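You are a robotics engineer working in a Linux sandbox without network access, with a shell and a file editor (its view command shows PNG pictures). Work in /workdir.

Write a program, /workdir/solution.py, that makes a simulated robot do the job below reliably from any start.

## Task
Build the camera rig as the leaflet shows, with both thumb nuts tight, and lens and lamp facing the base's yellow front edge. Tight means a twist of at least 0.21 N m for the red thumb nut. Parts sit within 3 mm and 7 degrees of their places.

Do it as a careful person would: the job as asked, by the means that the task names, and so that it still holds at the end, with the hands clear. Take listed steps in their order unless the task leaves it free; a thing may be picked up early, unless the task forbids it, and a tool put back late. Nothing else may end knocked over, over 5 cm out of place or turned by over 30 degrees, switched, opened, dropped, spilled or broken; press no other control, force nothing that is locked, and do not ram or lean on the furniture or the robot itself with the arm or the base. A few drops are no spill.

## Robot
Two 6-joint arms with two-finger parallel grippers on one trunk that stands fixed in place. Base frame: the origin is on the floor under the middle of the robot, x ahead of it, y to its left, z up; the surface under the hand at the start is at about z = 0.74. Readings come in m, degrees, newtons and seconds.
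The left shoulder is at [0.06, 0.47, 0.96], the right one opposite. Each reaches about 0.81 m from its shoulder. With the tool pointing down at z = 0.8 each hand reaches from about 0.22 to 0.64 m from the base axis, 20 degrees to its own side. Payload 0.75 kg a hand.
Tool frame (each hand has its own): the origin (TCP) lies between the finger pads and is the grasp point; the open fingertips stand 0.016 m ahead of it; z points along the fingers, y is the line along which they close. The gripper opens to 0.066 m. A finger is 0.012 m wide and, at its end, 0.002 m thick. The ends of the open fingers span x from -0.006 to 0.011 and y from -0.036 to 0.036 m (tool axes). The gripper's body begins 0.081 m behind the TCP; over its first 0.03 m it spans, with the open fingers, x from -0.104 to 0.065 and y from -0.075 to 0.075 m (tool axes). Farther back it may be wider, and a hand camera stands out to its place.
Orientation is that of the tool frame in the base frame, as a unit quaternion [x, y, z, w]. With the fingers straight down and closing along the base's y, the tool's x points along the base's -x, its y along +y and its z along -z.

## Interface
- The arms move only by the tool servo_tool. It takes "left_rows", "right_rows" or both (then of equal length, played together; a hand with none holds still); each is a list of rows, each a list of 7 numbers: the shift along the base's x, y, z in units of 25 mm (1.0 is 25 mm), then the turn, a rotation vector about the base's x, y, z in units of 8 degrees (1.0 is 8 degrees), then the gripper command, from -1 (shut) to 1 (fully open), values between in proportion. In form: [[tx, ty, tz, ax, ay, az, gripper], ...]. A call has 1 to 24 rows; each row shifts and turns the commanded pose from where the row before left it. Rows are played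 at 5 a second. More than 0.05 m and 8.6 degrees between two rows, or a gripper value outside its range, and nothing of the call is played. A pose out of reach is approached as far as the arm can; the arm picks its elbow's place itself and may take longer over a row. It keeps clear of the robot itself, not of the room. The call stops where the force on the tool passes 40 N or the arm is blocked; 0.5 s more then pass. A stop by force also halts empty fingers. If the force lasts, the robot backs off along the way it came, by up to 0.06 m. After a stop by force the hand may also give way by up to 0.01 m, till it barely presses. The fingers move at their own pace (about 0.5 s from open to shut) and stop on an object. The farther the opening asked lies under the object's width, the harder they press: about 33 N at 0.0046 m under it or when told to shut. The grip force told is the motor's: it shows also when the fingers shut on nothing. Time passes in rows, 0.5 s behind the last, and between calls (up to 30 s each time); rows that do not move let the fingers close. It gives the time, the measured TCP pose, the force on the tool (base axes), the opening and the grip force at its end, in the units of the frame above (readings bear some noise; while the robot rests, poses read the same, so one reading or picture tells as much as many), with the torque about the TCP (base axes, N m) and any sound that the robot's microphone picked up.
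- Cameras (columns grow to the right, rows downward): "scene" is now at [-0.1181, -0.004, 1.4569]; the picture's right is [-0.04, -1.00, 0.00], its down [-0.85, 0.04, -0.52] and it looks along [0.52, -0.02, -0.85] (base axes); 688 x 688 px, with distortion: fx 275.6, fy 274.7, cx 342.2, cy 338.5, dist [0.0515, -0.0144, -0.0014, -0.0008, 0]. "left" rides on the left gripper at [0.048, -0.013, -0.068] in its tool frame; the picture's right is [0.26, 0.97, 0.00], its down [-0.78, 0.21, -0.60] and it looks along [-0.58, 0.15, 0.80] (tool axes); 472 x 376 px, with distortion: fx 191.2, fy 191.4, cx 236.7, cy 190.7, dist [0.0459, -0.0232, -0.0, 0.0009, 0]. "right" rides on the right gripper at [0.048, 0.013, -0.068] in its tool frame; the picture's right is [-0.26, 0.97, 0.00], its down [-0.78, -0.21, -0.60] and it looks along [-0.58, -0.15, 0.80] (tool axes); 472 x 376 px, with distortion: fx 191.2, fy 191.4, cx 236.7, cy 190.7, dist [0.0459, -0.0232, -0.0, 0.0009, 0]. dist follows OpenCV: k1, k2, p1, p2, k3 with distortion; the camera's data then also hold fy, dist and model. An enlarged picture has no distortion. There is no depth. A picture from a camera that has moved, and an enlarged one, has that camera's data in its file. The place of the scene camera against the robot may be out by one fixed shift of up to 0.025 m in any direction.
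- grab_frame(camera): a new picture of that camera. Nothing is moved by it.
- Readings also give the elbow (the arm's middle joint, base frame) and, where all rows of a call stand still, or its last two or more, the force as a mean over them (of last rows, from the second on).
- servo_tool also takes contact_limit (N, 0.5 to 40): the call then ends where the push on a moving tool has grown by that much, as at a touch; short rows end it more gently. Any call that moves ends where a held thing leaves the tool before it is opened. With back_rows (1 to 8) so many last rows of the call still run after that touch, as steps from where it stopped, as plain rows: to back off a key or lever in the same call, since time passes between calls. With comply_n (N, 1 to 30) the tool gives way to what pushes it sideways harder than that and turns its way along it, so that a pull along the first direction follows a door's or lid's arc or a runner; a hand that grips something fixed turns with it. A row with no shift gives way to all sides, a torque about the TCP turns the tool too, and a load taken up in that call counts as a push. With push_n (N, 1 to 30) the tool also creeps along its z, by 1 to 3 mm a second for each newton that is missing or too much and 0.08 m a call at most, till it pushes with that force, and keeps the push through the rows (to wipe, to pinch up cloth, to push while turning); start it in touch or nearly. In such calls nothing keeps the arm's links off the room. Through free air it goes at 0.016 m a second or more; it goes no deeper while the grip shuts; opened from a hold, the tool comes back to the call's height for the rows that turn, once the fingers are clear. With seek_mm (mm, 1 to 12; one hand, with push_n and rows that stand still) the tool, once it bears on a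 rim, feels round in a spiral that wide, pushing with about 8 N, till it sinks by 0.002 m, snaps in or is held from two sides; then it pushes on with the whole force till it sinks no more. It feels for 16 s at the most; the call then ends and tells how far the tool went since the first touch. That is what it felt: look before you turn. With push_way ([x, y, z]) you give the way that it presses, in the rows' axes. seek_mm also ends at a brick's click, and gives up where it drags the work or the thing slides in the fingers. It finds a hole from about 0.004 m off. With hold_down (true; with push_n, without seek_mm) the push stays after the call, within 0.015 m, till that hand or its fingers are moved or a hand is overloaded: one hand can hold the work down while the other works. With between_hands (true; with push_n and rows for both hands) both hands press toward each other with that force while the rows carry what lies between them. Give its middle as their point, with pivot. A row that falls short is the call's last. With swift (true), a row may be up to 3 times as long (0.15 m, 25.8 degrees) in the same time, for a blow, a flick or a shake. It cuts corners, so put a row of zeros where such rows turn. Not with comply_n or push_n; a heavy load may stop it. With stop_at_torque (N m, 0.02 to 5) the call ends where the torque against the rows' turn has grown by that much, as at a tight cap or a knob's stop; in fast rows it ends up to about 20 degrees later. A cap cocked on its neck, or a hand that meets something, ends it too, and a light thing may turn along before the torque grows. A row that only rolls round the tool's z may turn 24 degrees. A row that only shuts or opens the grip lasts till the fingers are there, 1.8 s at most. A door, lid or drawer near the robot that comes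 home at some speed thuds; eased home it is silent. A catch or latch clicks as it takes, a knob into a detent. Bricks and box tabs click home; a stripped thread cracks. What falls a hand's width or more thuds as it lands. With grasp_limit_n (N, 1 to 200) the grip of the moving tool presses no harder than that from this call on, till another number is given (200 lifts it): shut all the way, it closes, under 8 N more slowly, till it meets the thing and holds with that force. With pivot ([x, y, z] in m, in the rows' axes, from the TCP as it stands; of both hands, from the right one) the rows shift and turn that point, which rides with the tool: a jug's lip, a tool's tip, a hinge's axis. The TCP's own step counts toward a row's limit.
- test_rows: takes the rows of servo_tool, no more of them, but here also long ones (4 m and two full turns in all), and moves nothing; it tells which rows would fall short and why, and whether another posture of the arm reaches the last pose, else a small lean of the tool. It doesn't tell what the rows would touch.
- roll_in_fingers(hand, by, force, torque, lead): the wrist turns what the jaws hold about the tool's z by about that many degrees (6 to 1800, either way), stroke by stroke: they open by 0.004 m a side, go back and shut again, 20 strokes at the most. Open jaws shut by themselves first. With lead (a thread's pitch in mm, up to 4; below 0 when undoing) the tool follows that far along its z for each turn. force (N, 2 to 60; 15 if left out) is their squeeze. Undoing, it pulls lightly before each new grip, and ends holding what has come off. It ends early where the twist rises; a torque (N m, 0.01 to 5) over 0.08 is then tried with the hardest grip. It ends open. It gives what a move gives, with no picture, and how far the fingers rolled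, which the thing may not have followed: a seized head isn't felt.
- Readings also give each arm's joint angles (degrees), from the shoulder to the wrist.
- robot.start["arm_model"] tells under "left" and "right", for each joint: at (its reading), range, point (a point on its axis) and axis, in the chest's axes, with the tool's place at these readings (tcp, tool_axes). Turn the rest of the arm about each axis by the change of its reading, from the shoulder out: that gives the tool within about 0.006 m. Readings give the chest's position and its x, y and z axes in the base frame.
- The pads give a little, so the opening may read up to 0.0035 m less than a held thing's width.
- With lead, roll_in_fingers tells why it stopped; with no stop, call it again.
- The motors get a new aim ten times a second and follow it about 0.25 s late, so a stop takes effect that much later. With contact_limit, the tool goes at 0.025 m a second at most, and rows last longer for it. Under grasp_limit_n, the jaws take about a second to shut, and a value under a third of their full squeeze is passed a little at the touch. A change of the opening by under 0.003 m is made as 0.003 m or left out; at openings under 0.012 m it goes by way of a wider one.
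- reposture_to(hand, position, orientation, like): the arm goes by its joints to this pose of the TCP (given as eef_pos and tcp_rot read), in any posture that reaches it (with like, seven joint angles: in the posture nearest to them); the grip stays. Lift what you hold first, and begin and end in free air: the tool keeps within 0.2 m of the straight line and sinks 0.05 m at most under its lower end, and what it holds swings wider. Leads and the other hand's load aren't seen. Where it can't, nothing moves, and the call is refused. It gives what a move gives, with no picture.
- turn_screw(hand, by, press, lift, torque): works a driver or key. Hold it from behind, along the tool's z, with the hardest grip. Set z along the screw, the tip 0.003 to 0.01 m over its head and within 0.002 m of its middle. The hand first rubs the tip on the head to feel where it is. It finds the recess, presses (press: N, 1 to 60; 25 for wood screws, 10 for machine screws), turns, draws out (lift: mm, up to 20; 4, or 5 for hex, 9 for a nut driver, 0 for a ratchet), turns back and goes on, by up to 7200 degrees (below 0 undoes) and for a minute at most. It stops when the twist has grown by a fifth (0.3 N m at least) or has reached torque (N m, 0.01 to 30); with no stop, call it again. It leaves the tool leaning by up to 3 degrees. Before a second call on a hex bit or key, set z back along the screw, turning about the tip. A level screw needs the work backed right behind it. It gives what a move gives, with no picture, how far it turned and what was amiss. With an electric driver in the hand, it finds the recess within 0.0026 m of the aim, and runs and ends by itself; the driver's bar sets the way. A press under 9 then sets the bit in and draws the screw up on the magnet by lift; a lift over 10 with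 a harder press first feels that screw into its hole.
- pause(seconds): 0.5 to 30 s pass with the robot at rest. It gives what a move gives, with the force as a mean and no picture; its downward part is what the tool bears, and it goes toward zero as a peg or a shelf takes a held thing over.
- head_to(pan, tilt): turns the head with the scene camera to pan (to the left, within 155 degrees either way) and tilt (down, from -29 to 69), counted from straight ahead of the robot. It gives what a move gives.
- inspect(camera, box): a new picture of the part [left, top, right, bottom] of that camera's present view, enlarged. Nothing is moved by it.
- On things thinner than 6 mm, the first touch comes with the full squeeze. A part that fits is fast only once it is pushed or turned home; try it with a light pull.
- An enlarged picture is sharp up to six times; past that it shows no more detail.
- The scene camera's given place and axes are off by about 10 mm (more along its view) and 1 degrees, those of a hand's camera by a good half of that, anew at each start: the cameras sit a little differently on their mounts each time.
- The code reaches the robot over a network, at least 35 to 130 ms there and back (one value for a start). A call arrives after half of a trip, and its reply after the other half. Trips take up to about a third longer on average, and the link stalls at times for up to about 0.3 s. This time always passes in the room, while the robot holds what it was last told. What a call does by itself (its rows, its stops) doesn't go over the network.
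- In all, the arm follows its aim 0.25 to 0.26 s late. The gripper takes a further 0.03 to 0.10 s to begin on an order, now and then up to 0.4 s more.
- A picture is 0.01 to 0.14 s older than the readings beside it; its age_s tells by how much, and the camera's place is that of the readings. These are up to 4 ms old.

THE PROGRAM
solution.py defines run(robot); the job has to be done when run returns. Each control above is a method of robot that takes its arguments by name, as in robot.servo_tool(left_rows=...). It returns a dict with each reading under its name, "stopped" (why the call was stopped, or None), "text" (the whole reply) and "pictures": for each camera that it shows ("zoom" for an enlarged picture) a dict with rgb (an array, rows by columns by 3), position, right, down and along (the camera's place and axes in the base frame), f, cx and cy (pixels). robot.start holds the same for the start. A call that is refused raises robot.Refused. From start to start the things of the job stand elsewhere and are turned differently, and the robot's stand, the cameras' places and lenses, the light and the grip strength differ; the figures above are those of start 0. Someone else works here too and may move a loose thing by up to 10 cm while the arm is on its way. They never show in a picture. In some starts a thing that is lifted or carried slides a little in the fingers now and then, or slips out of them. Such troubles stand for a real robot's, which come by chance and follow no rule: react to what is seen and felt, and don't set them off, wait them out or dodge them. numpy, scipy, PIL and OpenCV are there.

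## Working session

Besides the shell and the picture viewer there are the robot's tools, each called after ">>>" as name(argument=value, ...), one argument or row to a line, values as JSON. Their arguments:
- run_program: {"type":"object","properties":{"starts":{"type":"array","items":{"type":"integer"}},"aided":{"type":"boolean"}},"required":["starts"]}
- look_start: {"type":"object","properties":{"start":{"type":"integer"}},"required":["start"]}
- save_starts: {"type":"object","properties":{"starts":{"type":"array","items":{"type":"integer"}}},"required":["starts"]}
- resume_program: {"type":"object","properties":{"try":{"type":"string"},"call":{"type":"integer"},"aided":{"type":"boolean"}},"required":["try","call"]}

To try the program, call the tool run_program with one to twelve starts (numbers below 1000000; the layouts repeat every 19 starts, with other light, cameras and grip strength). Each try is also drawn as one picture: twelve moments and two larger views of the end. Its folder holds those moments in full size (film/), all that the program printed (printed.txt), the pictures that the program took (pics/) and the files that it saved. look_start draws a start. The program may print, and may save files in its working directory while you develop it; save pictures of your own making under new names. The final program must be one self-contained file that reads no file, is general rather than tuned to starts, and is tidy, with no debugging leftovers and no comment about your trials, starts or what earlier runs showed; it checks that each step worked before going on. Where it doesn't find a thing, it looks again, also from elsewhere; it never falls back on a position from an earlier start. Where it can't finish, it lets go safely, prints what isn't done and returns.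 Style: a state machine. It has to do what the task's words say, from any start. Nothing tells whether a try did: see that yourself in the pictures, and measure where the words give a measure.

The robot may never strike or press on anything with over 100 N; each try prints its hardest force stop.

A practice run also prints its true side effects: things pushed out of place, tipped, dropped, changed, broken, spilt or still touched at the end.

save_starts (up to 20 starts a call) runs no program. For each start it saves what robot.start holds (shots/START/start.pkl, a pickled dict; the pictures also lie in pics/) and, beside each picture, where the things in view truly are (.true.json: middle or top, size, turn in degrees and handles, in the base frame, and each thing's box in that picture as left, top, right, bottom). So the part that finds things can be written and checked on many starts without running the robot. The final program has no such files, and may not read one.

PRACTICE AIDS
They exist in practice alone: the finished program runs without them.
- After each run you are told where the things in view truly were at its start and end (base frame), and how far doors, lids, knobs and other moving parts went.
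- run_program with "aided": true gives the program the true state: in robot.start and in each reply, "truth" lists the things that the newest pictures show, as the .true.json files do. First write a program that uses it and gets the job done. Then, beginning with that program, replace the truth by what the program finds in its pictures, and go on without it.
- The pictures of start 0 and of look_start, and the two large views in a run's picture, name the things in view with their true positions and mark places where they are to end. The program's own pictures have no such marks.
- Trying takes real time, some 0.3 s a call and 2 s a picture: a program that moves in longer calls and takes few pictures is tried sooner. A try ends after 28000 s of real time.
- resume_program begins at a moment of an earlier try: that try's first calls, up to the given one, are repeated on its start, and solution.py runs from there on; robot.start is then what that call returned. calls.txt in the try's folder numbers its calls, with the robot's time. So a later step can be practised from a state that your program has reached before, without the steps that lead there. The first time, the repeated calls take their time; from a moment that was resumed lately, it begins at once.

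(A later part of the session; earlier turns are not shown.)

```bash
cd /workdir; cat src/30_vision.py src/45_cameras.py
```

```text
# ---------------------------------------------------------------- pictures and edge fitting

def paint_steps():
    """The change of log colour that is sure to show between two paints; shading may hide the rest."""
    f = np.log(PAINT + 15)
    step = f[:, None] - f[None]
    light = step.mean(axis=2, keepdims=True)
    doubt = np.where((np.arange(len(f))[:, None] == METAL) | (np.arange(len(f)) == METAL), 0.75, 0.5)[..., None]
    step = step - light + np.sign(light) * np.maximum(np.abs(light) - doubt, 0)
    step[UNKNOWN] = step[:, UNKNOWN] = 0
    return step * (norm(step) > 0.2)[..., None]


PAINT_STEP = paint_steps()
HUES = {BLUE: (218, 18, 0.4), RED: (358, 14, 0.3), GREEN: (141, 25, 0.25), YELLOW: (52, 9, 0.5), AMBER: (35, 9, 0.55)}


def ramp(x, low, high):
    return np.clip((x - low) / (high - low), 0, 1)


class View:
    """A picture without distortion, and the camera body that took it."""

    def __init__(self, camera, rgb, f, cx, cy):
        self.camera, self.rgb, self.f, self.middle = camera, rgb, f, np.array([cx, cy])
        self.size = np.array(rgb.shape[1::-1])
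        self.image = cv2.GaussianBlur(rgb.astype(np.float32), (0, 0), 0.7)
        self._maps = {}

    def reduced(self, times):
        if times <= 1:
            return self
        if ("reduced", times) not in self._maps:
            w, h = self.size // times
            small = cv2.resize(self.rgb[:h * times, :w * times], (w, h), interpolation=cv2.INTER_AREA)
            self._maps["reduced", times] = View(self.camera, small, self.f / times, *((self.middle + 0.5) / times - 0.5))
        return self._maps["reduced", times]

    def project(self, points):
        T = self.camera.pose
        local = (points - T[:3, 3]) @ T[:3, :3]
        return local[..., :2] / np.maximum(local[..., 2:], 1e-4) * self.f + self.middle, local[..., 2]

    def rays(self, pixels):
        pixels = np.atleast_2d(pixels)
        return unit(np.c_[(pixels - self.middle) / self.f, np.ones(len(pixels))]) @ self.camera.pose[:3, :3].T

    def on_level(self, pixels, z):
        origin, rays = self.camera.pose[:3, 3], self.rays(pixels)
        return origin + rays * ((z - origin[2]) / np.minimum(rays[:, 2], -1e-3))[:, None]

    def holds(self, pixels, margin=0):
        return np.all((pixels >= margin) & (pixels <= self.size - 1 - margin), axis=-1)

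    def shows(self, point):
        return self.holds(self.project(point)[0], 10)

    def likeness(self, paint):
        """For each pixel, from 0 to 1, how much it looks like this paint."""
        if "hsv" not in self._maps:
            self._maps["hsv"] = cv2.split(cv2.cvtColor(self.image, cv2.COLOR_RGB2HSV))
        if paint not in self._maps:
            hue, saturation, value = self._maps["hsv"]
            light = value / max(np.percentile(value[::4, ::4], 85), 130)
            if paint in HUES:
                middle, width, least = HUES[paint]
                like = (ramp(np.abs((hue - middle + 180) % 360 - 180), 1.4 * width, 0.8 * width)
                        * ramp(saturation, least - 0.08, least + 0.08) * ramp(light, 0.15, 0.28))
            elif paint in (BLACK, SLATE):
                like = ramp(light - 0.14 * (paint == SLATE), 0.62, 0.42) * ramp(saturation * light, 0.2, 0.12)
            elif paint == WOOD:
                like = (ramp(np.abs(hue - 36), 28, 18) * ramp(saturation, 0.08, 0.16)
                        * ramp(saturation, 0.62, 0.52) * ramp(light, 0.35, 0.5))
            elif paint == WHITE:
                like = ramp(saturation, 0.22, 0.12) * ramp(light, 0.45, 0.9)
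            elif paint == LEDS:
                like = ramp(light, 0.35, 0.55)
            else:
                like = (1 - self.likeness(WOOD)) * ramp(saturation, 0.38, 0.28) * ramp(light, 0.3, 0.5)
            self._maps[paint] = like.astype(np.float32)
        return self._maps[paint]

    def ridges(self):
        """Eight maps of edge strength, one for each direction of the edge's normal."""
        if "ridges" not in self._maps:
            logs = np.log(self.image + 15)
            gx, gy = (cv2.Sobel(logs, cv2.CV_32F, *order, scale=0.125) for order in ((1, 0), (0, 1)))
            xx, xy, yy = dot(gx, gx), dot(gx, gy), dot(gy, gy)
            maps = []
            for a in np.arange(8) * np.pi / 4:
                energy = np.maximum((xx - yy) * np.float32(np.cos(a)) + xy * np.float32(2 * np.sin(a)) - 0.3 * (xx + yy), 0)
                maps.append(cv2.GaussianBlur(energy / (energy + 0.003), (0, 0), 0.7))
            self._maps["ridges"] = np.array(maps)
        return self._maps["ridges"]


def best_view(views, point):
    return min(views, key=lambda view: np.abs(view.project(point)[0] / view.size - 0.5).max())


class Outline:
    """Points on those edges of some bodies that a view should show. Right behind a black edge may be a yet darker shadow."""

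    def __init__(self, view, bodies, scene, spacing=6.0, most=400):
        origin = view.camera.pose[:3, 3]
        rows = np.concatenate([self._edge_points(view, body, index, spacing, most) for index, body in enumerate(bodies)])
        to = rows[:, 9:12] - origin
        far, behind, _ = cast(scene, origin, unit(to))
        seen = far > norm(to) - 2.5 * MM
        behind[(far < norm(to) + 8 * MM) & (rows[:, 12] == BLACK) & (behind != BLACK)] = UNKNOWN
        rows, behind = rows[seen], behind[seen]
        self.view, self.bodies = view, bodies
        self.points, self.paint, self.owner = rows[:, :3], rows[:, 12].astype(int), rows[:, 13].astype(int)
        self.rim, self.source = rows[:, 14] > 0, rows[:, 15:]
        self.behind = np.where(self.rim, behind, self.paint)
        self.pixels, self.depth = view.project(self.points)
        along = unit(view.project(self.points + rows[:, 3:6] * 1e-4)[0] - self.pixels)
        self.normals = along[:, ::-1] * [1, -1]
        outward = view.project(self.points + rows[:, 6:9] * 1e-4)[0] - self.pixels
        self.normals[dot(self.normals, outward) < 0] *= -1
        self.facing = np.c_[self.normals, -dot(self.normals, self.pixels - view.middle) / view.f] @ view.camera.pose[:3, :3].T

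    @staticmethod
    def _edge_points(view, body, index, spacing, most):
        T = body.pose
        eye = carry(inv(T), view.camera.pose[:3, 3])
        edges = body.shape.edges
        sight = eye - edges[:, :3]
        front, other = dot(sight, edges[:, 6:9]) > 0, dot(sight, edges[:, 9:12]) > 0
        sharp = dot(edges[:, 6:9], edges[:, 9:12]) < 0.87
        rim = (front != other) & (edges[:, 14] == 0)
        chosen = np.flatnonzero(rim | (front & other & sharp))
        along = edges[chosen, 3:6] - edges[chosen, :3]
        sight = sight[chosen] - along / 2
        ends = np.r_[0, np.cumsum(norm(np.cross(along, unit(sight))) * view.f / np.maximum(norm(sight), 0.04))]
        marks = np.arange(spacing / 2, ends[-1], spacing)
        k = np.searchsorted(ends, marks) - 1
        share = (marks - ends[k]) / (ends[k + 1] - ends[k])
        points = edges[chosen[k], :3] + along[k] * share[:, None]
        pixels, depth = view.project(carry(T, points))
        keep = np.flatnonzero(view.holds(pixels, 3) & (depth > 0.02))
        if len(keep) > most:
            keep = keep[np.linspace(0, len(keep) - 1, most).astype(int)]
        k, points, share = k[keep], points[keep], share[keep]
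        rows, rim, along = edges[chosen[k]], rim[chosen[k]], unit(along[k])
        between = rows[:, 6:9] + rows[:, 9:12]
        outward = unit(np.cross(along, eye - points))
        outward = np.where(rim[:, None], outward * np.sign(dot(outward, between))[:, None], unit(between))
        core = points - rows[:, 12:13] * between / (1 + dot(rows[:, 6:9], rows[:, 9:12]))[:, None]
        R = T[:3, :3].T
        return np.c_[carry(T, core + rows[:, 12:13] * outward), along @ R, outward @ R,
                     carry(T, points + 0.5 * MM * outward), rows[:, 13], np.full(len(k), index), rim, chosen[k], share]

    def match(self, reach, keep=4):
        """Looks along each point's normal for the picture's best edges: their offsets and their worth. Shading does not count."""
        count = len(self.points)
        self.step = PAINT_STEP[self.behind, self.paint]
        self.offsets, self.worth = np.zeros((count, keep)), np.zeros((count, keep))
        if count == 0:
            return self
        s = np.arange(-reach - 5, reach + 6)
        along = self.normals[:, ::-1] * [1, -1]
        line = self.pixels[:, None] + s[:, None] * self.normals[:, None]
        strips = [cv2.remap(self.view.image, (line + side * along[:, None]).astype(np.float32), None,
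                            cv2.INTER_LINEAR, borderMode=cv2.BORDER_REPLICATE) for side in (-2.0, 0.0, 2.0)]
        profile = sum(strips) / 3
        slope = (profile[:, 2:] - profile[:, :-2]) / 2
        skew = (strips[2] - strips[0])[:, 5:-5] / 4
        strength = norm(slope[:, 3:-3])
        middle = strength[:, 1:-1]
        peak = (middle >= strength[:, :-2]) & (middle > strength[:, 2:])
        level = (profile[:, 3:-7] + profile[:, 7:-3]) / 2 + 15
        change = slope[:, 4:-4] / level
        shading = np.maximum(np.minimum(*(dot(near / level, unit(change)) for near in (slope[:, :-8], slope[:, 8:]))), 0)
        contrast = np.maximum(norm(change) - norm(skew / level) - 1.5 * shading, 0)
        expected = norm(self.step)[:, None]
        worth = peak * contrast ** 2 / (contrast ** 2 + (0.035 + 0.05 * expected) ** 2)
        worth *= np.where(expected > 0, ramp(dot(unit(change), unit(self.step)[:, None]), -0.35, 0.35), 1)
        best = np.argsort(-worth * np.exp(-0.5 * (s[5:-5] / reach) ** 2), axis=1)[:, :keep]
        before, top, after = (np.take_along_axis(strength, best + k, axis=1) for k in range(3))
        fine = np.clip((after - before) / (2 * (2 * top - before - after) + 1e-6), -0.5, 0.5)
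        self.offsets, self.worth = best - reach + fine, np.take_along_axis(worth, best, axis=1)
        return self

    def jacobian(self, free):
        """How far each point moves along its normal, in pixels, as the free bodies shift and turn."""
        view, pull = self.view, self.facing * (self.view.f / self.depth)[:, None]
        J = np.zeros((len(pull), 6 * len(free)))
        for k, body in enumerate(free):
            sign = np.array([body in b.lineage() for b in self.bodies], float)[self.owner] - (body in view.camera.lineage())
            if sign.any():
                R = np.eye(3) if body.parent is None else body.parent.pose[:3, :3]
                J[:, 6 * k:6 * k + 6] = np.c_[pull @ R, np.cross(self.points - body.pose[:3, 3], pull) @ R] * sign[:, None]
        return J

    def agreement(self, width=1.3):
        """For each point, from 0 to 1, how well the picture has an edge there."""
        width = np.hypot(width, 0.25 * MM * self.view.f / self.depth)[:, None]
        return (self.worth * np.exp(-0.5 * (self.offsets / width) ** 2)).max(axis=1, initial=0)

    def evidence(self, body):
        """Two sums over the directions that a body's edges fix: of the edges that the picture bears out, and of all."""
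        weight = np.where(norm(self.step) > 0, 1.0, np.where(self.rim & (self.paint != self.behind), 0.6, 0.2))
        weight *= self.owner == self.bodies.index(body)
        facing = unit(self.facing)
        return np.array([facing.T @ (facing * share[:, None]) for share in (weight * self.agreement(), weight)])


def support(outlines, body):
    """The share of a body's edges that the pictures bear out."""
    borne, expected = sum((o.evidence(body) for o in outlines if body in o.bodies), np.zeros((2, 3, 3)))
    return np.trace(borne) / (np.trace(expected) + 1e-6)


def firmness(outlines, body):
    """As support, for the direction in which it is least: a body that lies off along its length has little of it."""
    borne, expected = sum((o.evidence(body) for o in outlines if body in o.bodies), np.array([1.2, 2])[:, None, None] * np.eye(3))
    return np.linalg.eigvals(np.linalg.solve(expected, borne)).real.min()


class Prior:
    """Where a body is expected in its parent's frame, and by how much (mm, degrees about a pivot) that may be out."""

    def __init__(self, body, shift=0.0, turn=0.0, at=None, pivot=None, covariance=None):
        self.body, self.at = body, body.local.copy() if at is None else at
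        spread = np.diag(np.r_[np.broadcast_to(shift, 3) * MM, np.broadcast_to(turn, 3) * DEG])
        if pivot is not None:
            spread[3:, :3] = np.cross(spread[3:, 3:], self.at[:3, 3] - pivot)
        self.covariance = spread.T @ spread if covariance is None else covariance


class Fit:
    """Moves the priors' bodies till their edges and those of the other shown bodies lie on the pictures' edges.

    A shot is (view, bodies to fit, all bodies in the way); a stage is (reduction of the pictures, reach of the search in pixels).
    """

    def __init__(self, shots, priors, stages=((2, 8), (1, 6), (1, 3)), most=400):
        self.free = [prior.body for prior in priors]
        weight = np.zeros((6 * len(priors),) * 2)
        for k, prior in enumerate(priors):
            weight[6 * k:6 * k + 6, 6 * k:6 * k + 6] = inv(prior.covariance)
        for reduction, reach in stages:
            outlines = [Outline(view.reduced(reduction), bodies, scene, 5.0, most).match(reach) for view, bodies, scene in shots]
            astray = np.concatenate([difference(prior.body.local, prior.at) for prior in priors])
            move = self._solve(outlines, weight, astray, reach)
            for body, d in zip(self.free, move.reshape(-1, 6)):
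                body.local = nudged(body.local, d)
        self.outlines = outlines
        for outline in outlines:
            outline.offsets = outline.offsets - (outline.jacobian(self.free) @ move)[:, None]

    def _solve(self, outlines, weight, astray, reach):
        J = np.concatenate([o.jacobian(self.free) for o in outlines])
        offsets = np.concatenate([o.offsets for o in outlines])
        worth = np.concatenate([o.worth for o in outlines])
        scale = np.concatenate([o.view.f / o.depth for o in outlines]) * MM
        trust = 1 / (1.2 ** 2 + (0.5 * scale) ** 2)
        move = np.zeros(len(astray))
        for width in np.geomspace(0.6 * reach, max(0.2 * reach, 0.8), 9):
            miss = offsets - (J @ move)[:, None]
            share = worth * np.exp(-0.5 * miss ** 2 / (width ** 2 + (0.15 * scale[:, None]) ** 2))
            share *= trust[:, None] / (share.sum(axis=1, keepdims=True) + 0.25)
            self.information = J.T @ (J * share.sum(axis=1)[:, None]) + weight
            move = move + np.linalg.solve(self.information, J.T @ (share * miss).sum(axis=1) - weight @ (astray + move))
        return move

    def agreement(self):
        return np.concatenate([[0]] + [o.agreement() for o in self.outlines]).mean()

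    def covariance(self, body):
        k = 6 * self.free.index(body)
        return np.linalg.inv(self.information)[k:k + 6, k:k + 6]


def slide_scores(outline, reach, roll=0.0):
    """How well an outline, rolled about its middle, suits the picture at each shift within reach."""
    view = outline.view
    turn = rot_z(roll)[:2, :2]
    middle = outline.pixels.mean(axis=0)
    pixels, normals = (outline.pixels - middle) @ turn.T + middle, outline.normals @ turn.T

    def windows(key, maps):
        if ("windows", key, reach) not in view._maps:
            padded = np.pad(maps, [(0, 0)] * (maps.ndim - 2) + [(reach, reach)] * 2)
            view._maps["windows", key, reach] = sliding_window_view(padded, (2 * reach + 1,) * 2, axis=(-2, -1))
        return view._maps["windows", key, reach]

    def spots(at):
        return tuple(np.clip(np.round(at), 0, view.size - 1).astype(int).T[::-1])

    clear = outline.rim & (outline.paint != outline.behind)
    weight = np.where(clear, 1, 0.35).astype(np.float32)
    direction = np.round(np.arctan2(normals[:, 1], normals[:, 0]) * 8 / np.pi).astype(int) % 8
    scores = np.tensordot(weight, windows("ridges", view.ridges())[(direction,) + spots(pixels)], 1)
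    for paint in np.unique(outline.paint[clear]):
        k = clear & (outline.paint == paint)
        like = windows(paint, view.likeness(paint))
        inside = like[spots(pixels[k] - 1.5 * normals[k])]
        scores += 0.7 * (inside * (1 - like[spots(pixels[k] + 1.5 * normals[k])])).sum(axis=0)
    return scores / (weight.sum() + 0.7 * clear.sum() + 2)


def best_slide(outline, reach, rolls=(0.0,)):
    """The best score, with its shift in pixels and its roll; near shifts are slightly preferred."""
    if len(outline.points) < 6:
        return 0.0, np.zeros(2), 0.0
    s = np.arange(-reach, reach + 1)
    favour = 1 - 0.1 * (s[:, None] ** 2 + s ** 2) / reach ** 2
    found = []
    for roll in rolls:
        scores = slide_scores(outline, reach, roll) * favour
        y, x = np.unravel_index(scores.argmax(), scores.shape)
        found.append((scores[y, x], np.array([s[x], s[y]], float), roll))
    return max(found, key=lambda f: f[0])


def aim_camera(view, bodies, scene, mover, reach, reduction=2):
    """Turns mover, which carries the view's camera, about that camera till the bodies lie on their pictures."""
    small = view.reduced(reduction)
    outline = Outline(small, bodies, scene, 4.0, 250 // len(bodies) + 30)
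    score, shift, roll = best_slide(outline, int(reach * small.f) + 2, np.array([0, -0.4, 0.4]) * reach)
    if score > 0:
        middle, eye = outline.pixels.mean(axis=0), view.camera.pose[:3, 3]
        wanted, seen = small.rays(middle)[0], small.rays(middle + shift)[0]
        R = rot_exp(-roll * wanted) @ turn_onto(seen, wanted)
        mover.put(pose(eye - R @ eye, R) @ mover.pose, mover.parent)
    return score


# ---------------------------------------------------------------- looking

class Cameras:
    """Takes pictures and hands them on as views without distortion."""

    def __init__(self, robot, arms):
        self.robot, self.arms = robot, arms
        self.head, self.head_told = Body("scene"), np.eye(4)
        self.lenses = {name: {k: v for k, v in picture.items() if k != "rgb"} for name, picture in robot.start["pictures"].items()}
        self.maps = {}
        for name, picture in robot.start["pictures"].items():
            lens = np.array([[picture["f"], 0, picture["cx"]], [0, picture.get("fy", picture["f"]), picture["cy"]], [0, 0, 1]])
            plain = np.array([[picture["f"], 0, picture["cx"]], [0, picture["f"], picture["cy"]], [0, 0, 1]])
            dist = np.array(picture.get("dist", np.zeros(5)), float)
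            self.maps[name] = cv2.initUndistortRectifyMap(lens, dist, None, plain, picture["rgb"].shape[1::-1], cv2.CV_32FC2)[0]

    def aim_head(self, pan, tilt):
        """Turns the head, and keeps what has been learnt of how the camera sits on it."""
        self.robot.head_to(pan=pan, tilt=tilt)
        told = camera_pose(self.robot.grab_frame(camera="scene")["pictures"]["scene"])
        self.head.local, self.head_told = told @ inv(self.head_told) @ self.head.local, told

    def whole(self, camera):
        picture = self.robot.grab_frame(camera=camera.name)["pictures"][camera.name]
        rgb = cv2.remap(picture["rgb"], self.maps[camera.name], None, cv2.INTER_CUBIC, borderMode=cv2.BORDER_REPLICATE)
        return self._view(camera, picture, rgb)

    def close_up(self, camera, points):
        """An enlarged view that holds these points as far as the camera does."""
        lens, bent = self.lenses[camera.name], self.maps[camera.name]
        size = np.array(bent.shape[1::-1])
        local = carry(inv(camera.pose), points)
        pixels = local[:, :2] / np.maximum(local[:, 2:], 0.01) * lens["f"] + [lens["cx"], lens["cy"]]
        x, y = np.clip(pixels, 0, size - 1).astype(int).T
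        low, high = bent[y, x].min(axis=0), bent[y, x].max(axis=0)
        half = size / 2 * np.clip(((high - low) / size).max(), 1 / 6, 1)
        middle = np.clip((low + high) / 2, half, size - half)
        box = np.r_[middle - half, middle + half].round().astype(int).tolist()
        picture = self.robot.inspect(camera=camera.name, box=box)["pictures"]["zoom"]
        return self._view(camera, picture, picture["rgb"])

    def _view(self, camera, picture, rgb):
        if camera.name in self.arms:
            arm = self.arms[camera.name]
            arm.read_pose(camera_pose(picture) @ inv(arm.mount), 0.06 * DEG)
        return View(camera, rgb, picture["f"], picture["cx"], picture["cy"])

    def calibrate(self, arm):
        """Finds where the hand's camera sits against the fingers, from their outlines at three openings."""
        backdrop = Body("backdrop", Shape(block((4000, 4000, 10), (0, 0, 250), GREY)), parent=arm.hand)
        shots, scenes = [], []
        for opening in (0.018, 0.042, WIDEST):
            arm.set_fingers(opening)
            fingers = [Body("finger", FINGERS[s][0], pose((0, s * arm.width / 2, 0)), arm.hand) for s in (-1, 1)]
            roots = [Body("root", FINGERS[s][1], parent=finger) for s, finger in zip((-1, 1), fingers)]
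            shots.append((self.whole(arm.camera), fingers, fingers + roots + [backdrop]))
        prior, found = Prior(arm.camera, 5, 0.4, arm.mount), []
        for start in itertools.product((-7 * MM, 0, 7 * MM), repeat=3):
            arm.camera.local = shifted(arm.mount, start)
            fit = Fit(shots, [prior], ((4, 5), (2, 4)), 40)
            found.append((fit.agreement(), arm.camera.local))
        arm.camera.local = max(found, key=lambda f: f[0])[1]
        return Fit(shots, [prior], ((2, 4), (1, 4), (1, 3))).agreement()
```

```bash
cd /workdir; cat src/50_bench.py src/60_sight.py
```

```text
# ---------------------------------------------------------------- the table and the things on it

PLAINEST_FIRST = (BLUE, GREEN, RED, AMBER, YELLOW, BLACK, WHITE, METAL)


class Part(Body):
    """A thing of the job. It is to end at seat, in its carrier's frame, going the last depth mm inside a fit.

    It is seated once it is taken to be there, and done once that has been checked. A nut stands proud till it is tight.
    """

    def __init__(self, kind, carrier=None, seat=(0, 0, 0), depth=0):
        super().__init__(kind.name, kind.shape)
        self.kind, self.carrier, self.seat, self.depth = kind, carrier, pose(np.array(seat) * MM), depth * MM
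        self.found = self.seated = self.done = self.tight = False
        self.rest, self.rivals, self.refuted, self.proud = np.eye(4), [], [], 0.0

    @property
    def home(self):
        return self.carrier.pose @ self.seat

    @property
    def spin(self):
        """The turn about the upright that is free in a round part."""
        return rot_z(np.arctan2(self.local[1, 0], self.local[0, 0]) * self.kind.round)

    def seat_on(self, base):
        return self.seat if self.carrier is base else self.carrier.seat_on(base) @ self.seat

    def lay(self, T):
        """Notes that it lies loose like this: on a level floor, it keeps this height and this lean."""
        self.put(T)
        self.rest, self.seated, self.done = T, False, False

    def sit(self, T):
        self.put(T, self.carrier)
        self.found = self.seated = True

    def relabel(self, twin):
        """Takes the part to lie in a pose that looks the same."""
        self.local, self.rest = self.local @ twin, self.rest @ twin

    def astray(self):
        """How far it is from its seat: the shift and the turn, without the spin of a round part."""
        home = self.home
        if self.kind.round:
            return np.r_[self.pose[:3, 3] - home[:3, 3], np.cross(home[:3, 2], self.pose[:3, 2])]
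        return difference(self.pose, home)

    def ruled_out(self):
        """Whether a hand's camera has twice failed to show the part in this pose."""
        return sum(self.kind.apart(self.pose, T) < 0.01 for T in self.refuted) > 1

    def remoteness(self, T):
        """A rough measure of how much is left to do from this pose: to right the part, and to bring it near."""
        return 10 * angle_between((T @ self.kind.twins)[:, :3, 2], UP).min() + 20 * norm(T[:3, 3] - self.home[:3, 3])

    def in_place(self):
        astray = self.astray()
        return norm(astray[:2]) < 5 * MM and abs(astray[2] - self.proud) < 2.5 * MM and norm(astray[3:]) < 6 * DEG

    def prior(self, slack=1.0):
        if self.seated:
            home = pose(self.seat[:3, 3] + self.proud * UP, self.spin)
            return Prior(self, 0.5 * slack, np.array([0.7, 0.7, 5 if self.kind.round else 0.7]) * slack, home)
        if self.parent is not None:
            return Prior(self, np.array([1.2, 0.5, 1.2]) * slack, np.array([1, 3, 1]) * slack, pivot=PAD)
        turn = difference(self.local, self.rest)[5]
        level = pose(np.r_[self.local[:2, 3], self.rest[2, 3]], rot_z(turn) @ self.rest[:3, :3])
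        if not self.kind.large:
            return Prior(self, np.array([2, 2, 0.5]) * slack, np.array([0.6, 0.6, 2]) * slack, level, self.centre)
        return Prior(self, (1.5 * slack, 1.5 * slack, 0.2), (0.05, 0.05, 0.7 * slack), level)


def level_of(floor):
    return floor.pose[2, 3] + floor.shape.high[2]


class Chart:
    """A map of the table from the scene camera: how far each place is from its edge and from tall things."""

    CORNER, CELL, SIZE = np.array([0.15, -0.85]), 0.004, (200, 370)

    def __init__(self, view, known=None):
        pixels = self.pixels(view, TABLE_Z)
        wood = self._opened(cv2.remap(view.likeness(WOOD), pixels, None, cv2.INTER_LINEAR) > 0.4, 5)
        _, labels, stats, _ = cv2.connectedComponentsWithStats(wood)
        largest = (labels == 1 + stats[1:, cv2.CC_STAT_AREA].argmax()).astype(np.uint8)
        top = cv2.fillConvexPoly(np.zeros_like(wood), cv2.convexHull(cv2.findNonZero(self._opened(largest, 11))), 1)
        tall = np.zeros_like(wood)
        if known:
            hidden = cast(known, view.camera.pose[:3, 3], view.rays(pixels.reshape(-1, 2)))[2].reshape(self.SIZE) >= 0
            tall = self._opened((top > largest) & ~hidden, 17)
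        self.from_edge, self.from_tall = self.distances(top), self.distances(1 - tall)

    def points(self, z):
        return np.dstack([self.CORNER + np.dstack(np.indices(self.SIZE)) * self.CELL, np.full(self.SIZE, z)])

    def pixels(self, view, z):
        return view.project(self.points(z))[0].astype(np.float32)

    def distances(self, inside):
        """How far each cell lies within an area; below zero outside it."""
        return (ndimage.distance_transform_edt(inside) - ndimage.distance_transform_edt(inside == 0)) * self.CELL

    def oblongs(self, view, size):
        """Poses in which a flat box of this half size may lie, the likeliest first: the table shows round its rim, and not within."""
        wood = cv2.remap(view.likeness(WOOD), self.pixels(view, TABLE_Z + size[2] / 2), None, cv2.INTER_LINEAR)
        yaws, around, scores = np.arange(0, np.pi, 5 * DEG), np.dstack(np.mgrid[-52:53, -52:53]) * self.CELL, []
        for yaw in yaws:
            out = (np.abs(around @ rot_z(yaw)[:2, :2]) - size[:2]).max(axis=-1)
            inner, outer = (cv2.filter2D(wood, -1, band / band.sum()) for band in (np.abs(out + 0.014) < 0.008, np.abs(out - 0.011) < 0.008))
            scores.append((1 - inner) * outer * (self.from_edge > 0.04))
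        best, turn = np.max(scores, axis=0), yaws[np.argmax(scores, axis=0)]
        for _ in range(20):
            i, j = np.unravel_index(best.argmax(), best.shape)
            best[max(i - 8, 0):i + 9, max(j - 8, 0):j + 9] = 0
            yield pose(np.r_[self.CORNER + np.array([i, j]) * self.CELL, TABLE_Z], rot_z(turn[i, j]))

    @staticmethod
    def _opened(mask, size):
        return cv2.morphologyEx(mask.astype(np.uint8), cv2.MORPH_OPEN, np.ones((size, size), np.uint8))

    def at(self, grid, points):
        cells = np.round((points[..., :2] - self.CORNER) / self.CELL).astype(int)
        return grid[tuple(np.moveaxis(np.clip(cells, 0, np.array(self.SIZE) - 1), -1, 0))]

    def free(self, points):
        return np.minimum(self.at(self.from_edge, points), self.at(self.from_tall, points))


class Bench:
    """The model of the table: the base, the trays and the parts, in the order of the leaflet."""

    def __init__(self, arms):
        self.arms, self.chart = arms, None
        self.table = Body("table", Shape(block((1400, 3000, 30), (800, 0, -30), WOOD)), pose(TABLE_Z * UP))
        self.base, self.trays = Part(BASE), [Part(TRAY), Part(TRAY)]
        battery = Part(BATTERY, self.base, (0, -32.2, 21), 9)
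        self.posts = [Part(POST, self.base, (x, y, z - 20), 20) for x, y, z in POST_HOLES]
        self.bar = Part(BAR, self.base, (0, 30, 95), 24)
        self.nuts = [Part(NUT, post, (0, 0, 99), 10) for post in self.posts]
        lamp, cradle, mic = (Part(kind, self.bar, (at[0], 0, 2), 12) for kind, at in zip((LAMP, CRADLE, MIC), BAR_HOLES))
        self.parts = [battery, *self.posts, self.bar, *self.nuts, lamp, cradle, mic,
                      Part(FILTER, lamp, (0, -7.7, 24), 44), Part(CAMERA, cradle, (0, 0, 29), 9),
                      Part(WINDSCREEN, mic, (0, 0, 52), 27)]

    @property
    def things(self):
        return [part for part in [self.base] + self.trays + self.parts if part.found]

    @property
    def scene(self):
        return [self.table] + self.things + [body for arm in self.arms.values() for body in arm.bodies]

    @property
    def floors(self):
        return [self.table] + [part for part in self.trays + [self.base] if part.found] + [self.bar] * self.bar.seated

    def floor_under(self, points):
        """The surface under each point, as an index into floors."""
        which = np.zeros(len(points), int)
        for index, floor in enumerate(self.floors[1:], 1):
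            local = carry(inv(floor.pose), points)
            which[np.all(np.abs(local[:, :2]) < floor.shape.high[:2], axis=1) & (local[:, 2] > 0)] = index
        return which

    def sunk(self, part, T):
        """How deep a part in this pose stands in a hole."""
        floor = self.floors[self.floor_under(carry(T, part.shape.centre)[None])[0]]
        return np.clip(level_of(floor) - carry(T, part.shape.corners)[:, 2].min(), 0, part.kind.sunk)

    def overlaps(self, part):
        """Whether the part's core lies inside another thing."""
        core = carry(part.pose, part.shape.centre + 0.5 * (part.kind.skin - part.shape.centre)) + 0.3 * part.kind.sunk * UP
        return any(other.shape.distance(carry(inv(other.pose), core)).min() < -2 * MM for other in self.things
                   if part not in other.lineage() and norm(other.centre - part.centre) < other.shape.radius + part.shape.radius)


class Search:
    """Looks for one part in some views of the table, in every way in which it may stand or lie."""

    def __init__(self, bench, part, views):
        self.was_found, part.found = part.found, False
        self.bench, self.part, self.kind, self.views = bench, part, part.kind, views
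        self.scene = bench.scene
        self.strange = {view: self._strangeness(view) for view in views}

    def _strangeness(self, view):
        """For each pixel, how little it looks like the floor that the model has there; zero on known things."""
        small, eye = view.reduced(4), view.camera.pose[:3, 3]
        rays = small.rays(np.dstack(np.meshgrid(*map(np.arange, small.size))).reshape(-1, 2))
        far, _, which = cast(self.scene, eye, rays)
        met = eye + rays * np.minimum(far, 9)[:, None]
        logs, strange = np.log(small.image + 15).reshape(-1, 3), np.zeros(len(rays), np.float32)
        for floor in self.bench.floors:
            here = (which == self.scene.index(floor)) & (met[:, 2] > level_of(floor) - MM) & (self.bench.chart.free(met) > 0.006)
            if here.any():
                change = logs[here] - np.median(logs[here], axis=0)
                light = change.mean(axis=1, keepdims=True)
                strange[here] = np.maximum(ramp(norm(change - light), 0.08, 0.16), ramp(np.abs(light[:, 0] + 0.05), 0.15, 0.3))
        return cv2.resize(strange.reshape(small.size[::-1]), tuple(view.size))

    def _spots(self):
        """The places at which the part's paints show, the clearest first."""
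        radius = self.kind.shape.radius
        grid = np.mgrid[0.2:0.85:0.008, -0.75:0.6:0.008, 0:1].reshape(3, -1).T + (TABLE_Z + 0.03) * UP
        shown = np.zeros(len(grid))
        for view in self.views:
            paints = {self.kind.paint, BLACK} if self.kind.paint in (WHITE, METAL) else {self.kind.paint}
            shows = self.strange[view] * np.max([view.likeness(paint) for paint in paints], axis=0)
            shows = cv2.resize(shows, None, fx=0.25, fy=0.25, interpolation=cv2.INTER_AREA)
            size = radius * view.f / (view.camera.pose[2, 3] - TABLE_Z)
            shows = cv2.GaussianBlur(shows, (0, 0), 0.07 * size, borderType=cv2.BORDER_CONSTANT)
            pixels = view.project(grid)[0]
            seen = view.holds(pixels, 2)
            shown[seen] = np.maximum(shown[seen], shows[tuple((pixels[seen] / 4).astype(int).T[::-1])])
        for _ in range(40):
            if shown.max() > 0.04:
                spot = grid[shown.argmax()]
                shown[norm(grid - spot) < 0.7 * radius] = 0
                yield spot

    def _guesses(self, spot):
        """Slides the part's outline over the picture round a spot; the best places come first."""
        bench, part, kind, guesses = self.bench, self.part, self.kind, []
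        view = best_view(self.views, spot)
        view = view.reduced(1 + (kind.shape.radius * view.f > 14 * view.project(spot)[1]))
        pixel, depth = view.project(spot)
        reach = int(0.8 * kind.shape.radius * view.f / depth) + 3
        for index in np.unique(bench.floor_under(spot + circle(0.06, 8) @ np.eye(2, 3))):
            floor, stances = bench.floors[index], [rest[:2] for rest in kind.rests]
            if floor in bench.trays and kind.sunk:
                stances = stances + [(pose(-kind.sunk * UP), 2 * np.pi / kind.turns)]
            for rest, repeat in stances:
                height = level_of(floor) + carry(rest, kind.shape.centre)[2]
                for yaw in np.linspace(0, repeat, int(repeat / min(0.35, 0.022 / kind.shape.radius)) + 1, endpoint=False):
                    part.put(pose(R=rot_z(yaw)) @ rest)
                    part.put(shifted(part.pose, view.on_level(pixel, height)[0] - part.centre))
                    score, shift, _ = best_slide(Outline(view, [part], [part, floor], 3.0, 70), reach)
                    part.put(shifted(part.pose, view.on_level(pixel + shift, height)[0] - part.centre))
                    if bench.floor_under(part.centre[None])[0] == index:
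                        favour = 1 + 0.1 * (rest[2, 2] > 0.99)
                        guesses.append((score * favour, part.pose, favour))
        return [guess[1:] for guess in sorted(guesses, key=lambda guess: -guess[0])]

    def _batches(self):
        """Poses to try, each with its favour, place by place."""
        if self.kind.large:
            return ([(T, 1), (T @ pose(R=rot_z(np.pi)), 1)] for T in self.bench.chart.oblongs(self.views[0], self.kind.shape.high))
        slots = [(tray.pose @ twin @ slot, 1.4) for tray in self.bench.trays if tray.found for twin in TRAY.twins for slot in self.kind.slots]
        shown = [(T, favour) for T, favour in slots if best_view(self.views, T[:3, 3]).shows(T[:3, 3])]
        return itertools.chain([shown], map(self._guesses, self._spots()))

    def _possible(self):
        part = self.part
        return not self.bench.overlaps(part) and not part.ruled_out()

    def worth(self):
        """How well the part, where it is now, explains the picture: by its edges, and by its paints."""
        part, view, scene = self.part, best_view(self.views, self.part.centre), self.scene + [self.part]
        edges = support([Outline(view, [part], scene, 2.5).match(3)], part)
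        corners = view.project(carry(part.pose, part.shape.corners))[0]
        pixels = np.dstack(np.meshgrid(*np.linspace(corners.min(axis=0) - 8, corners.max(axis=0) + 8, 48).T)).reshape(-1, 2)
        pixels = pixels[view.holds(pixels)]
        _, paints, which = cast(scene, view.camera.pose[:3, 3], view.rays(pixels))
        x, y = np.round(pixels).astype(int).T
        mine, strange = which == len(self.scene), self.strange[view][y, x]
        trust = 0.7 if self.kind.paint in (METAL, WHITE) else 0.4
        shares = [(view.likeness(paint)[y, x] * np.maximum(strange, trust))[mine & (paints == paint)] for paint in np.unique(paints[mine])]
        inside = sum(share.mean() * len(share) ** 0.5 for share in shares) / (sum(len(share) ** 0.5 for share in shares) + 1)
        spilt = (view.likeness(self.kind.paint)[y, x] * strange)[~mine].sum() / (mine.sum() + 1)
        return edges * (inside - 0.5 * spilt)

    def refine(self):
        part, view = self.part, best_view(self.views, self.part.centre)
        prior = Prior(part, (10, 10, 15 if self.kind.large else 1), (1, 1, 10))
        Fit([(view, [part], self.scene + [part])], [prior], ((2, 4), (1, 3), (1, 3)), 200)
        return self.worth()

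    def _levelled(self, rest):
        """The pose with the height and the lean of rest that shows where the part does now."""
        part, view = self.part, best_view(self.views, self.part.centre)
        centre = view.on_level(view.project(part.centre)[0], carry(rest, part.shape.centre)[2])[0]
        return pose(centre, rot_z(difference(part.pose, rest)[5]) @ rest[:3, :3]) @ pose(-part.shape.centre)

    def run(self):
        """Lays the part at the place that suits the pictures best, and notes other places that nearly do."""
        part = self.part
        results = [(max(1.1 * self.worth(), 0.21) if self.was_found else 0, part.pose)]
        for batch in self._batches():
            tried = 0
            for T, favour in batch:
                part.put(T)
                if tried < 8 and self._possible():
                    tried += 1
                    worth = favour * self.refine()
                    part.put(self._levelled(T))
                    results.append((worth * self._possible(), part.pose))
            results.sort(key=lambda result: -result[0])
            if results[0][0] > 0.42:
                break
        part.found, part.rivals = results[0][0] > 0.2, []
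        part.lay(results[0][1])
        for worth, T in results[1:]:
            if worth > 0.75 * results[0][0] and all(self.kind.apart(T, other) > 5 * MM for other in [part.pose] + part.rivals):
                part.rivals.append(T)
        return results[0][0]


class Sight:
    """Keeps the model in step with what the cameras show."""

    def __init__(self, cameras, bench):
        self.cameras, self.bench = cameras, bench

    # With the scene camera

    def tiles(self):
        return [self.cameras.close_up(self.cameras.head, np.array([[x, y + side, TABLE_Z + 0.02] for x in (0.22, 0.75) for side in (-0.24, 0.24)]))
                for y in (0.34, -0.03, -0.4)]

    def survey(self, with_parts=True):
        """Looks over the table, and searches for each loose thing that is not where the model has it."""
        bench, whole, tiles = self.bench, self.cameras.whole(self.cameras.head), self.tiles()
        large, first = [bench.base] + bench.trays, not bench.base.found
        if first:
            bench.chart = Chart(whole)
        for part in large:
            if not part.found or firmness(self._fit_things(tiles, [part], 4).outlines, part) < 0.3:
                Search(bench, part, [whole]).run()
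        large = [part for part in large if part.found]
        if not bench.base.found:
            raise Lost("the base is not in sight")
        head = Prior(whole.camera, (2, 2, 20), (1, 1, 0.1)) if first else Prior(whole.camera, 0.3, 0.03)
        outlines = self._fit_things(tiles, large, 15, head).outlines
        for part in large:
            if firmness(outlines, part) < 0.5:
                self.recapture([best_view(tiles, part.centre)], part, 24, part.local)
        self._fit_things(tiles, large, 4, head)
        if first:
            bench.chart = Chart(whole, large)
        if with_parts:
            loose = sorted((part for part in bench.parts if not part.seated), key=lambda part: PLAINEST_FIRST.index(part.kind.paint))
            for part in loose:
                part.found = part.found and not part.ruled_out() and Search(bench, part, tiles).refine() > 0.25
            for part in loose:
                if not part.found:
                    Search(bench, part, tiles).run()

    def doubtful(self):
        """The seated parts that the scene camera does not show in their seats; a part that it does show vouches for its carriers."""
        seated = [part for part in self.bench.parts if part.seated]
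        corners = np.concatenate([carry(part.pose, part.shape.corners) for part in seated + [self.bench.base]])
        view = self.cameras.close_up(self.cameras.head, corners)
        fit = self._fit_things([view], [self.bench.base] + seated, 2, Prior(view.camera, 0.3, 0.05))
        shown = [part for part in seated if firmness(fit.outlines, part) > 0.2 and part.in_place()]
        vouched = {body for part in shown for body in part.lineage()}
        return [part for part in seated if part not in vouched and not (part.kind is POST and self.bench.bar in vouched)]

    def _fit_things(self, views, things, slack, *priors):
        scene = self.bench.scene
        return Fit([(view, things, scene) for view in views], [thing.prior(slack) for thing in things] + list(priors), ((2, 4), (1, 4), (1, 3)))

    # With a hand's camera

    def views(self, arm, part=None, goal=None):
        """A part is looked at closely; on the way to its goal it is also watched by the scene camera."""
        views = [self.cameras.whole(arm.camera)]
        if part is not None and not part.kind.large:
            points = np.concatenate([carry(T, part.shape.corners) for T in (part.pose, part.pose if goal is None else goal)])
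            views.append(self.cameras.close_up(arm.camera, points.mean(axis=0) + 1.2 * (points - points.mean(axis=0))))
            if goal is not None:
                views.append(self.cameras.close_up(self.cameras.head, np.r_[points, [self.bench.base.centre]]))
        return views

    def look(self, arm, part, slack=1.0, goal=None):
        """Fits the model to new pictures, and tells whether they show the part where the model then has it."""
        views, expected = self.views(arm, part, goal), part.local
        outlines = self.register(arm, views, part, slack)
        poor = support(outlines, part) < 0.58 or firmness(outlines, part) < 0.42 or part.kind.apart(part.local, expected) > 3 * MM
        if poor or part.rivals:
            self.recapture(views, part, 36 * poor, expected)
            outlines = self.register(arm, views, part, slack, near=True)
        return support(outlines, part) > 0.33 and firmness(outlines, part) > 0.12

    def confirm(self, arm, part, slack=1.0, goal=None):
        if not self.look(arm, part, slack, goal):
            part.refuted += [part.pose] * (part.parent is None)
            raise Lost(f"the {part.name} is not where it should be")

    def seek(self, arm, part):
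        """Searches for a missing part in what the hand's camera shows, and tells how well it was found."""
        views, part.found = self.views(arm), False
        self.register(arm, views)
        return Search(self.bench, part, views).run()

    def in_view(self, view):
        """The things that a view shows large enough to be fitted."""
        things, scene_view = [], view.camera is self.cameras.head
        for thing in self.bench.things:
            pixels, depth = view.project(carry(thing.pose, thing.kind.skin[::7]))
            near = scene_view | (depth > 0.02) & (depth < (0.5 if thing.kind.large else 0.3))
            if np.mean(view.holds(pixels) & near) > 0.1:
                things.append(thing)
        return things

    def register(self, arm, views, part=None, slack=1.0, near=False):
        """Fits the hand and the things before it to the views, coarsely first unless they are near already.

        What the pictures do not bear out is taken back.
        """
        scene, head = self.bench.scene, self.cameras.head
        shots = [(view, self.in_view(view), scene) for view in views]
        if not shots[0][1]:
            return []
        things = [thing for thing in self.bench.things if any(thing in shot[1] for shot in shots)]
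        before = {body: body.local for body in things + [arm.hand, head]}
        priors = [arm.prior()] + [thing.prior(slack if thing is part else 1) for thing in things]
        doubt = np.sqrt(priors[0].covariance.diagonal())
        reach = 3 * (norm(doubt[3:]) + norm(doubt[:3]) / 0.2) / 1.7
        marks = [thing for thing in shots[0][1] if thing is not arm.held]
        if marks and reach > 5 * DEG and not near:
            aim_camera(views[0], marks, scene, arm.hand, reach)
            Fit(shots[:1], priors[:1], ((4, 4), (2, 6), (2, 4)), 120)
        if not near:
            Fit(shots[:1], priors, ((4, 5),) * (slack > 3) + ((2, 4), (1, 4)), 150)
        if views[-1].camera is head and shots[-1][1]:
            priors.append(Prior(head, 1, 0.2))
            Fit(shots[-1:], priors[-1:], ((2, 6),), 120)
        fit = Fit([shot for shot in shots if shot[1]], priors, ((1, 4 if near else 6), (1, 4), (1, 3)), 250)
        borne = fit.agreement() > 0.35 and (part is None or support(fit.outlines, part) > 0.33)
        for body, local in before.items():
            if not borne or body in things and support(fit.outlines, body) < 0.2:
                body.local = local
        if borne:
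            arm.learn(fit.covariance(arm.hand))
        return fit.outlines

    def recapture(self, views, part, count, expected):
        """Tries a part where it was expected, in the poses that the search could not rule out, and in so many others nearby."""
        shots, start, rest = [(view, [part], self.bench.scene) for view in views], part.local, part.rest
        wide, close = (shots[:1], ((4, 5), (2, 4))), (shots[1:] or shots, ((4, 8), (4, 5), (2, 6), (2, 4)))

        def tried(local, rest, lead_in=None):
            part.local, part.rest = local, rest
            if lead_in:
                Fit(lead_in[0], [part.prior(4)], lead_in[1], 80)
            outlines = Fit(shots, [part.prior(3)], ((1, 5), (1, 3)), 100).outlines
            favour = 0.1 * ramp(part.kind.apart(part.local, expected), 7 * MM, 2 * MM)
            possible = part.parent or not self.bench.overlaps(part)
            return (support(outlines, part) + firmness(outlines, part) + favour if possible else 0), part.local, rest

        steps = np.random.default_rng(0).multivariate_normal(np.zeros(6), part.prior(4).covariance, count)
        found = [tried(start, rest), tried(expected, rest), tried(expected, rest, close)] + [tried(T, T, wide) for T in part.rivals]
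        found += [tried(nudged((start, expected)[k % 2], step), rest, close if k % 3 else wide) for k, step in enumerate(steps)]
        found = [tried(*trial[1:]) for trial in sorted(found, key=lambda trial: -trial[0])[:4]]
        worth, *best = max(found, key=lambda trial: trial[0])
        part.local, part.rest = best if worth > 0.7 else (start, rest)
        part.rivals = []
```

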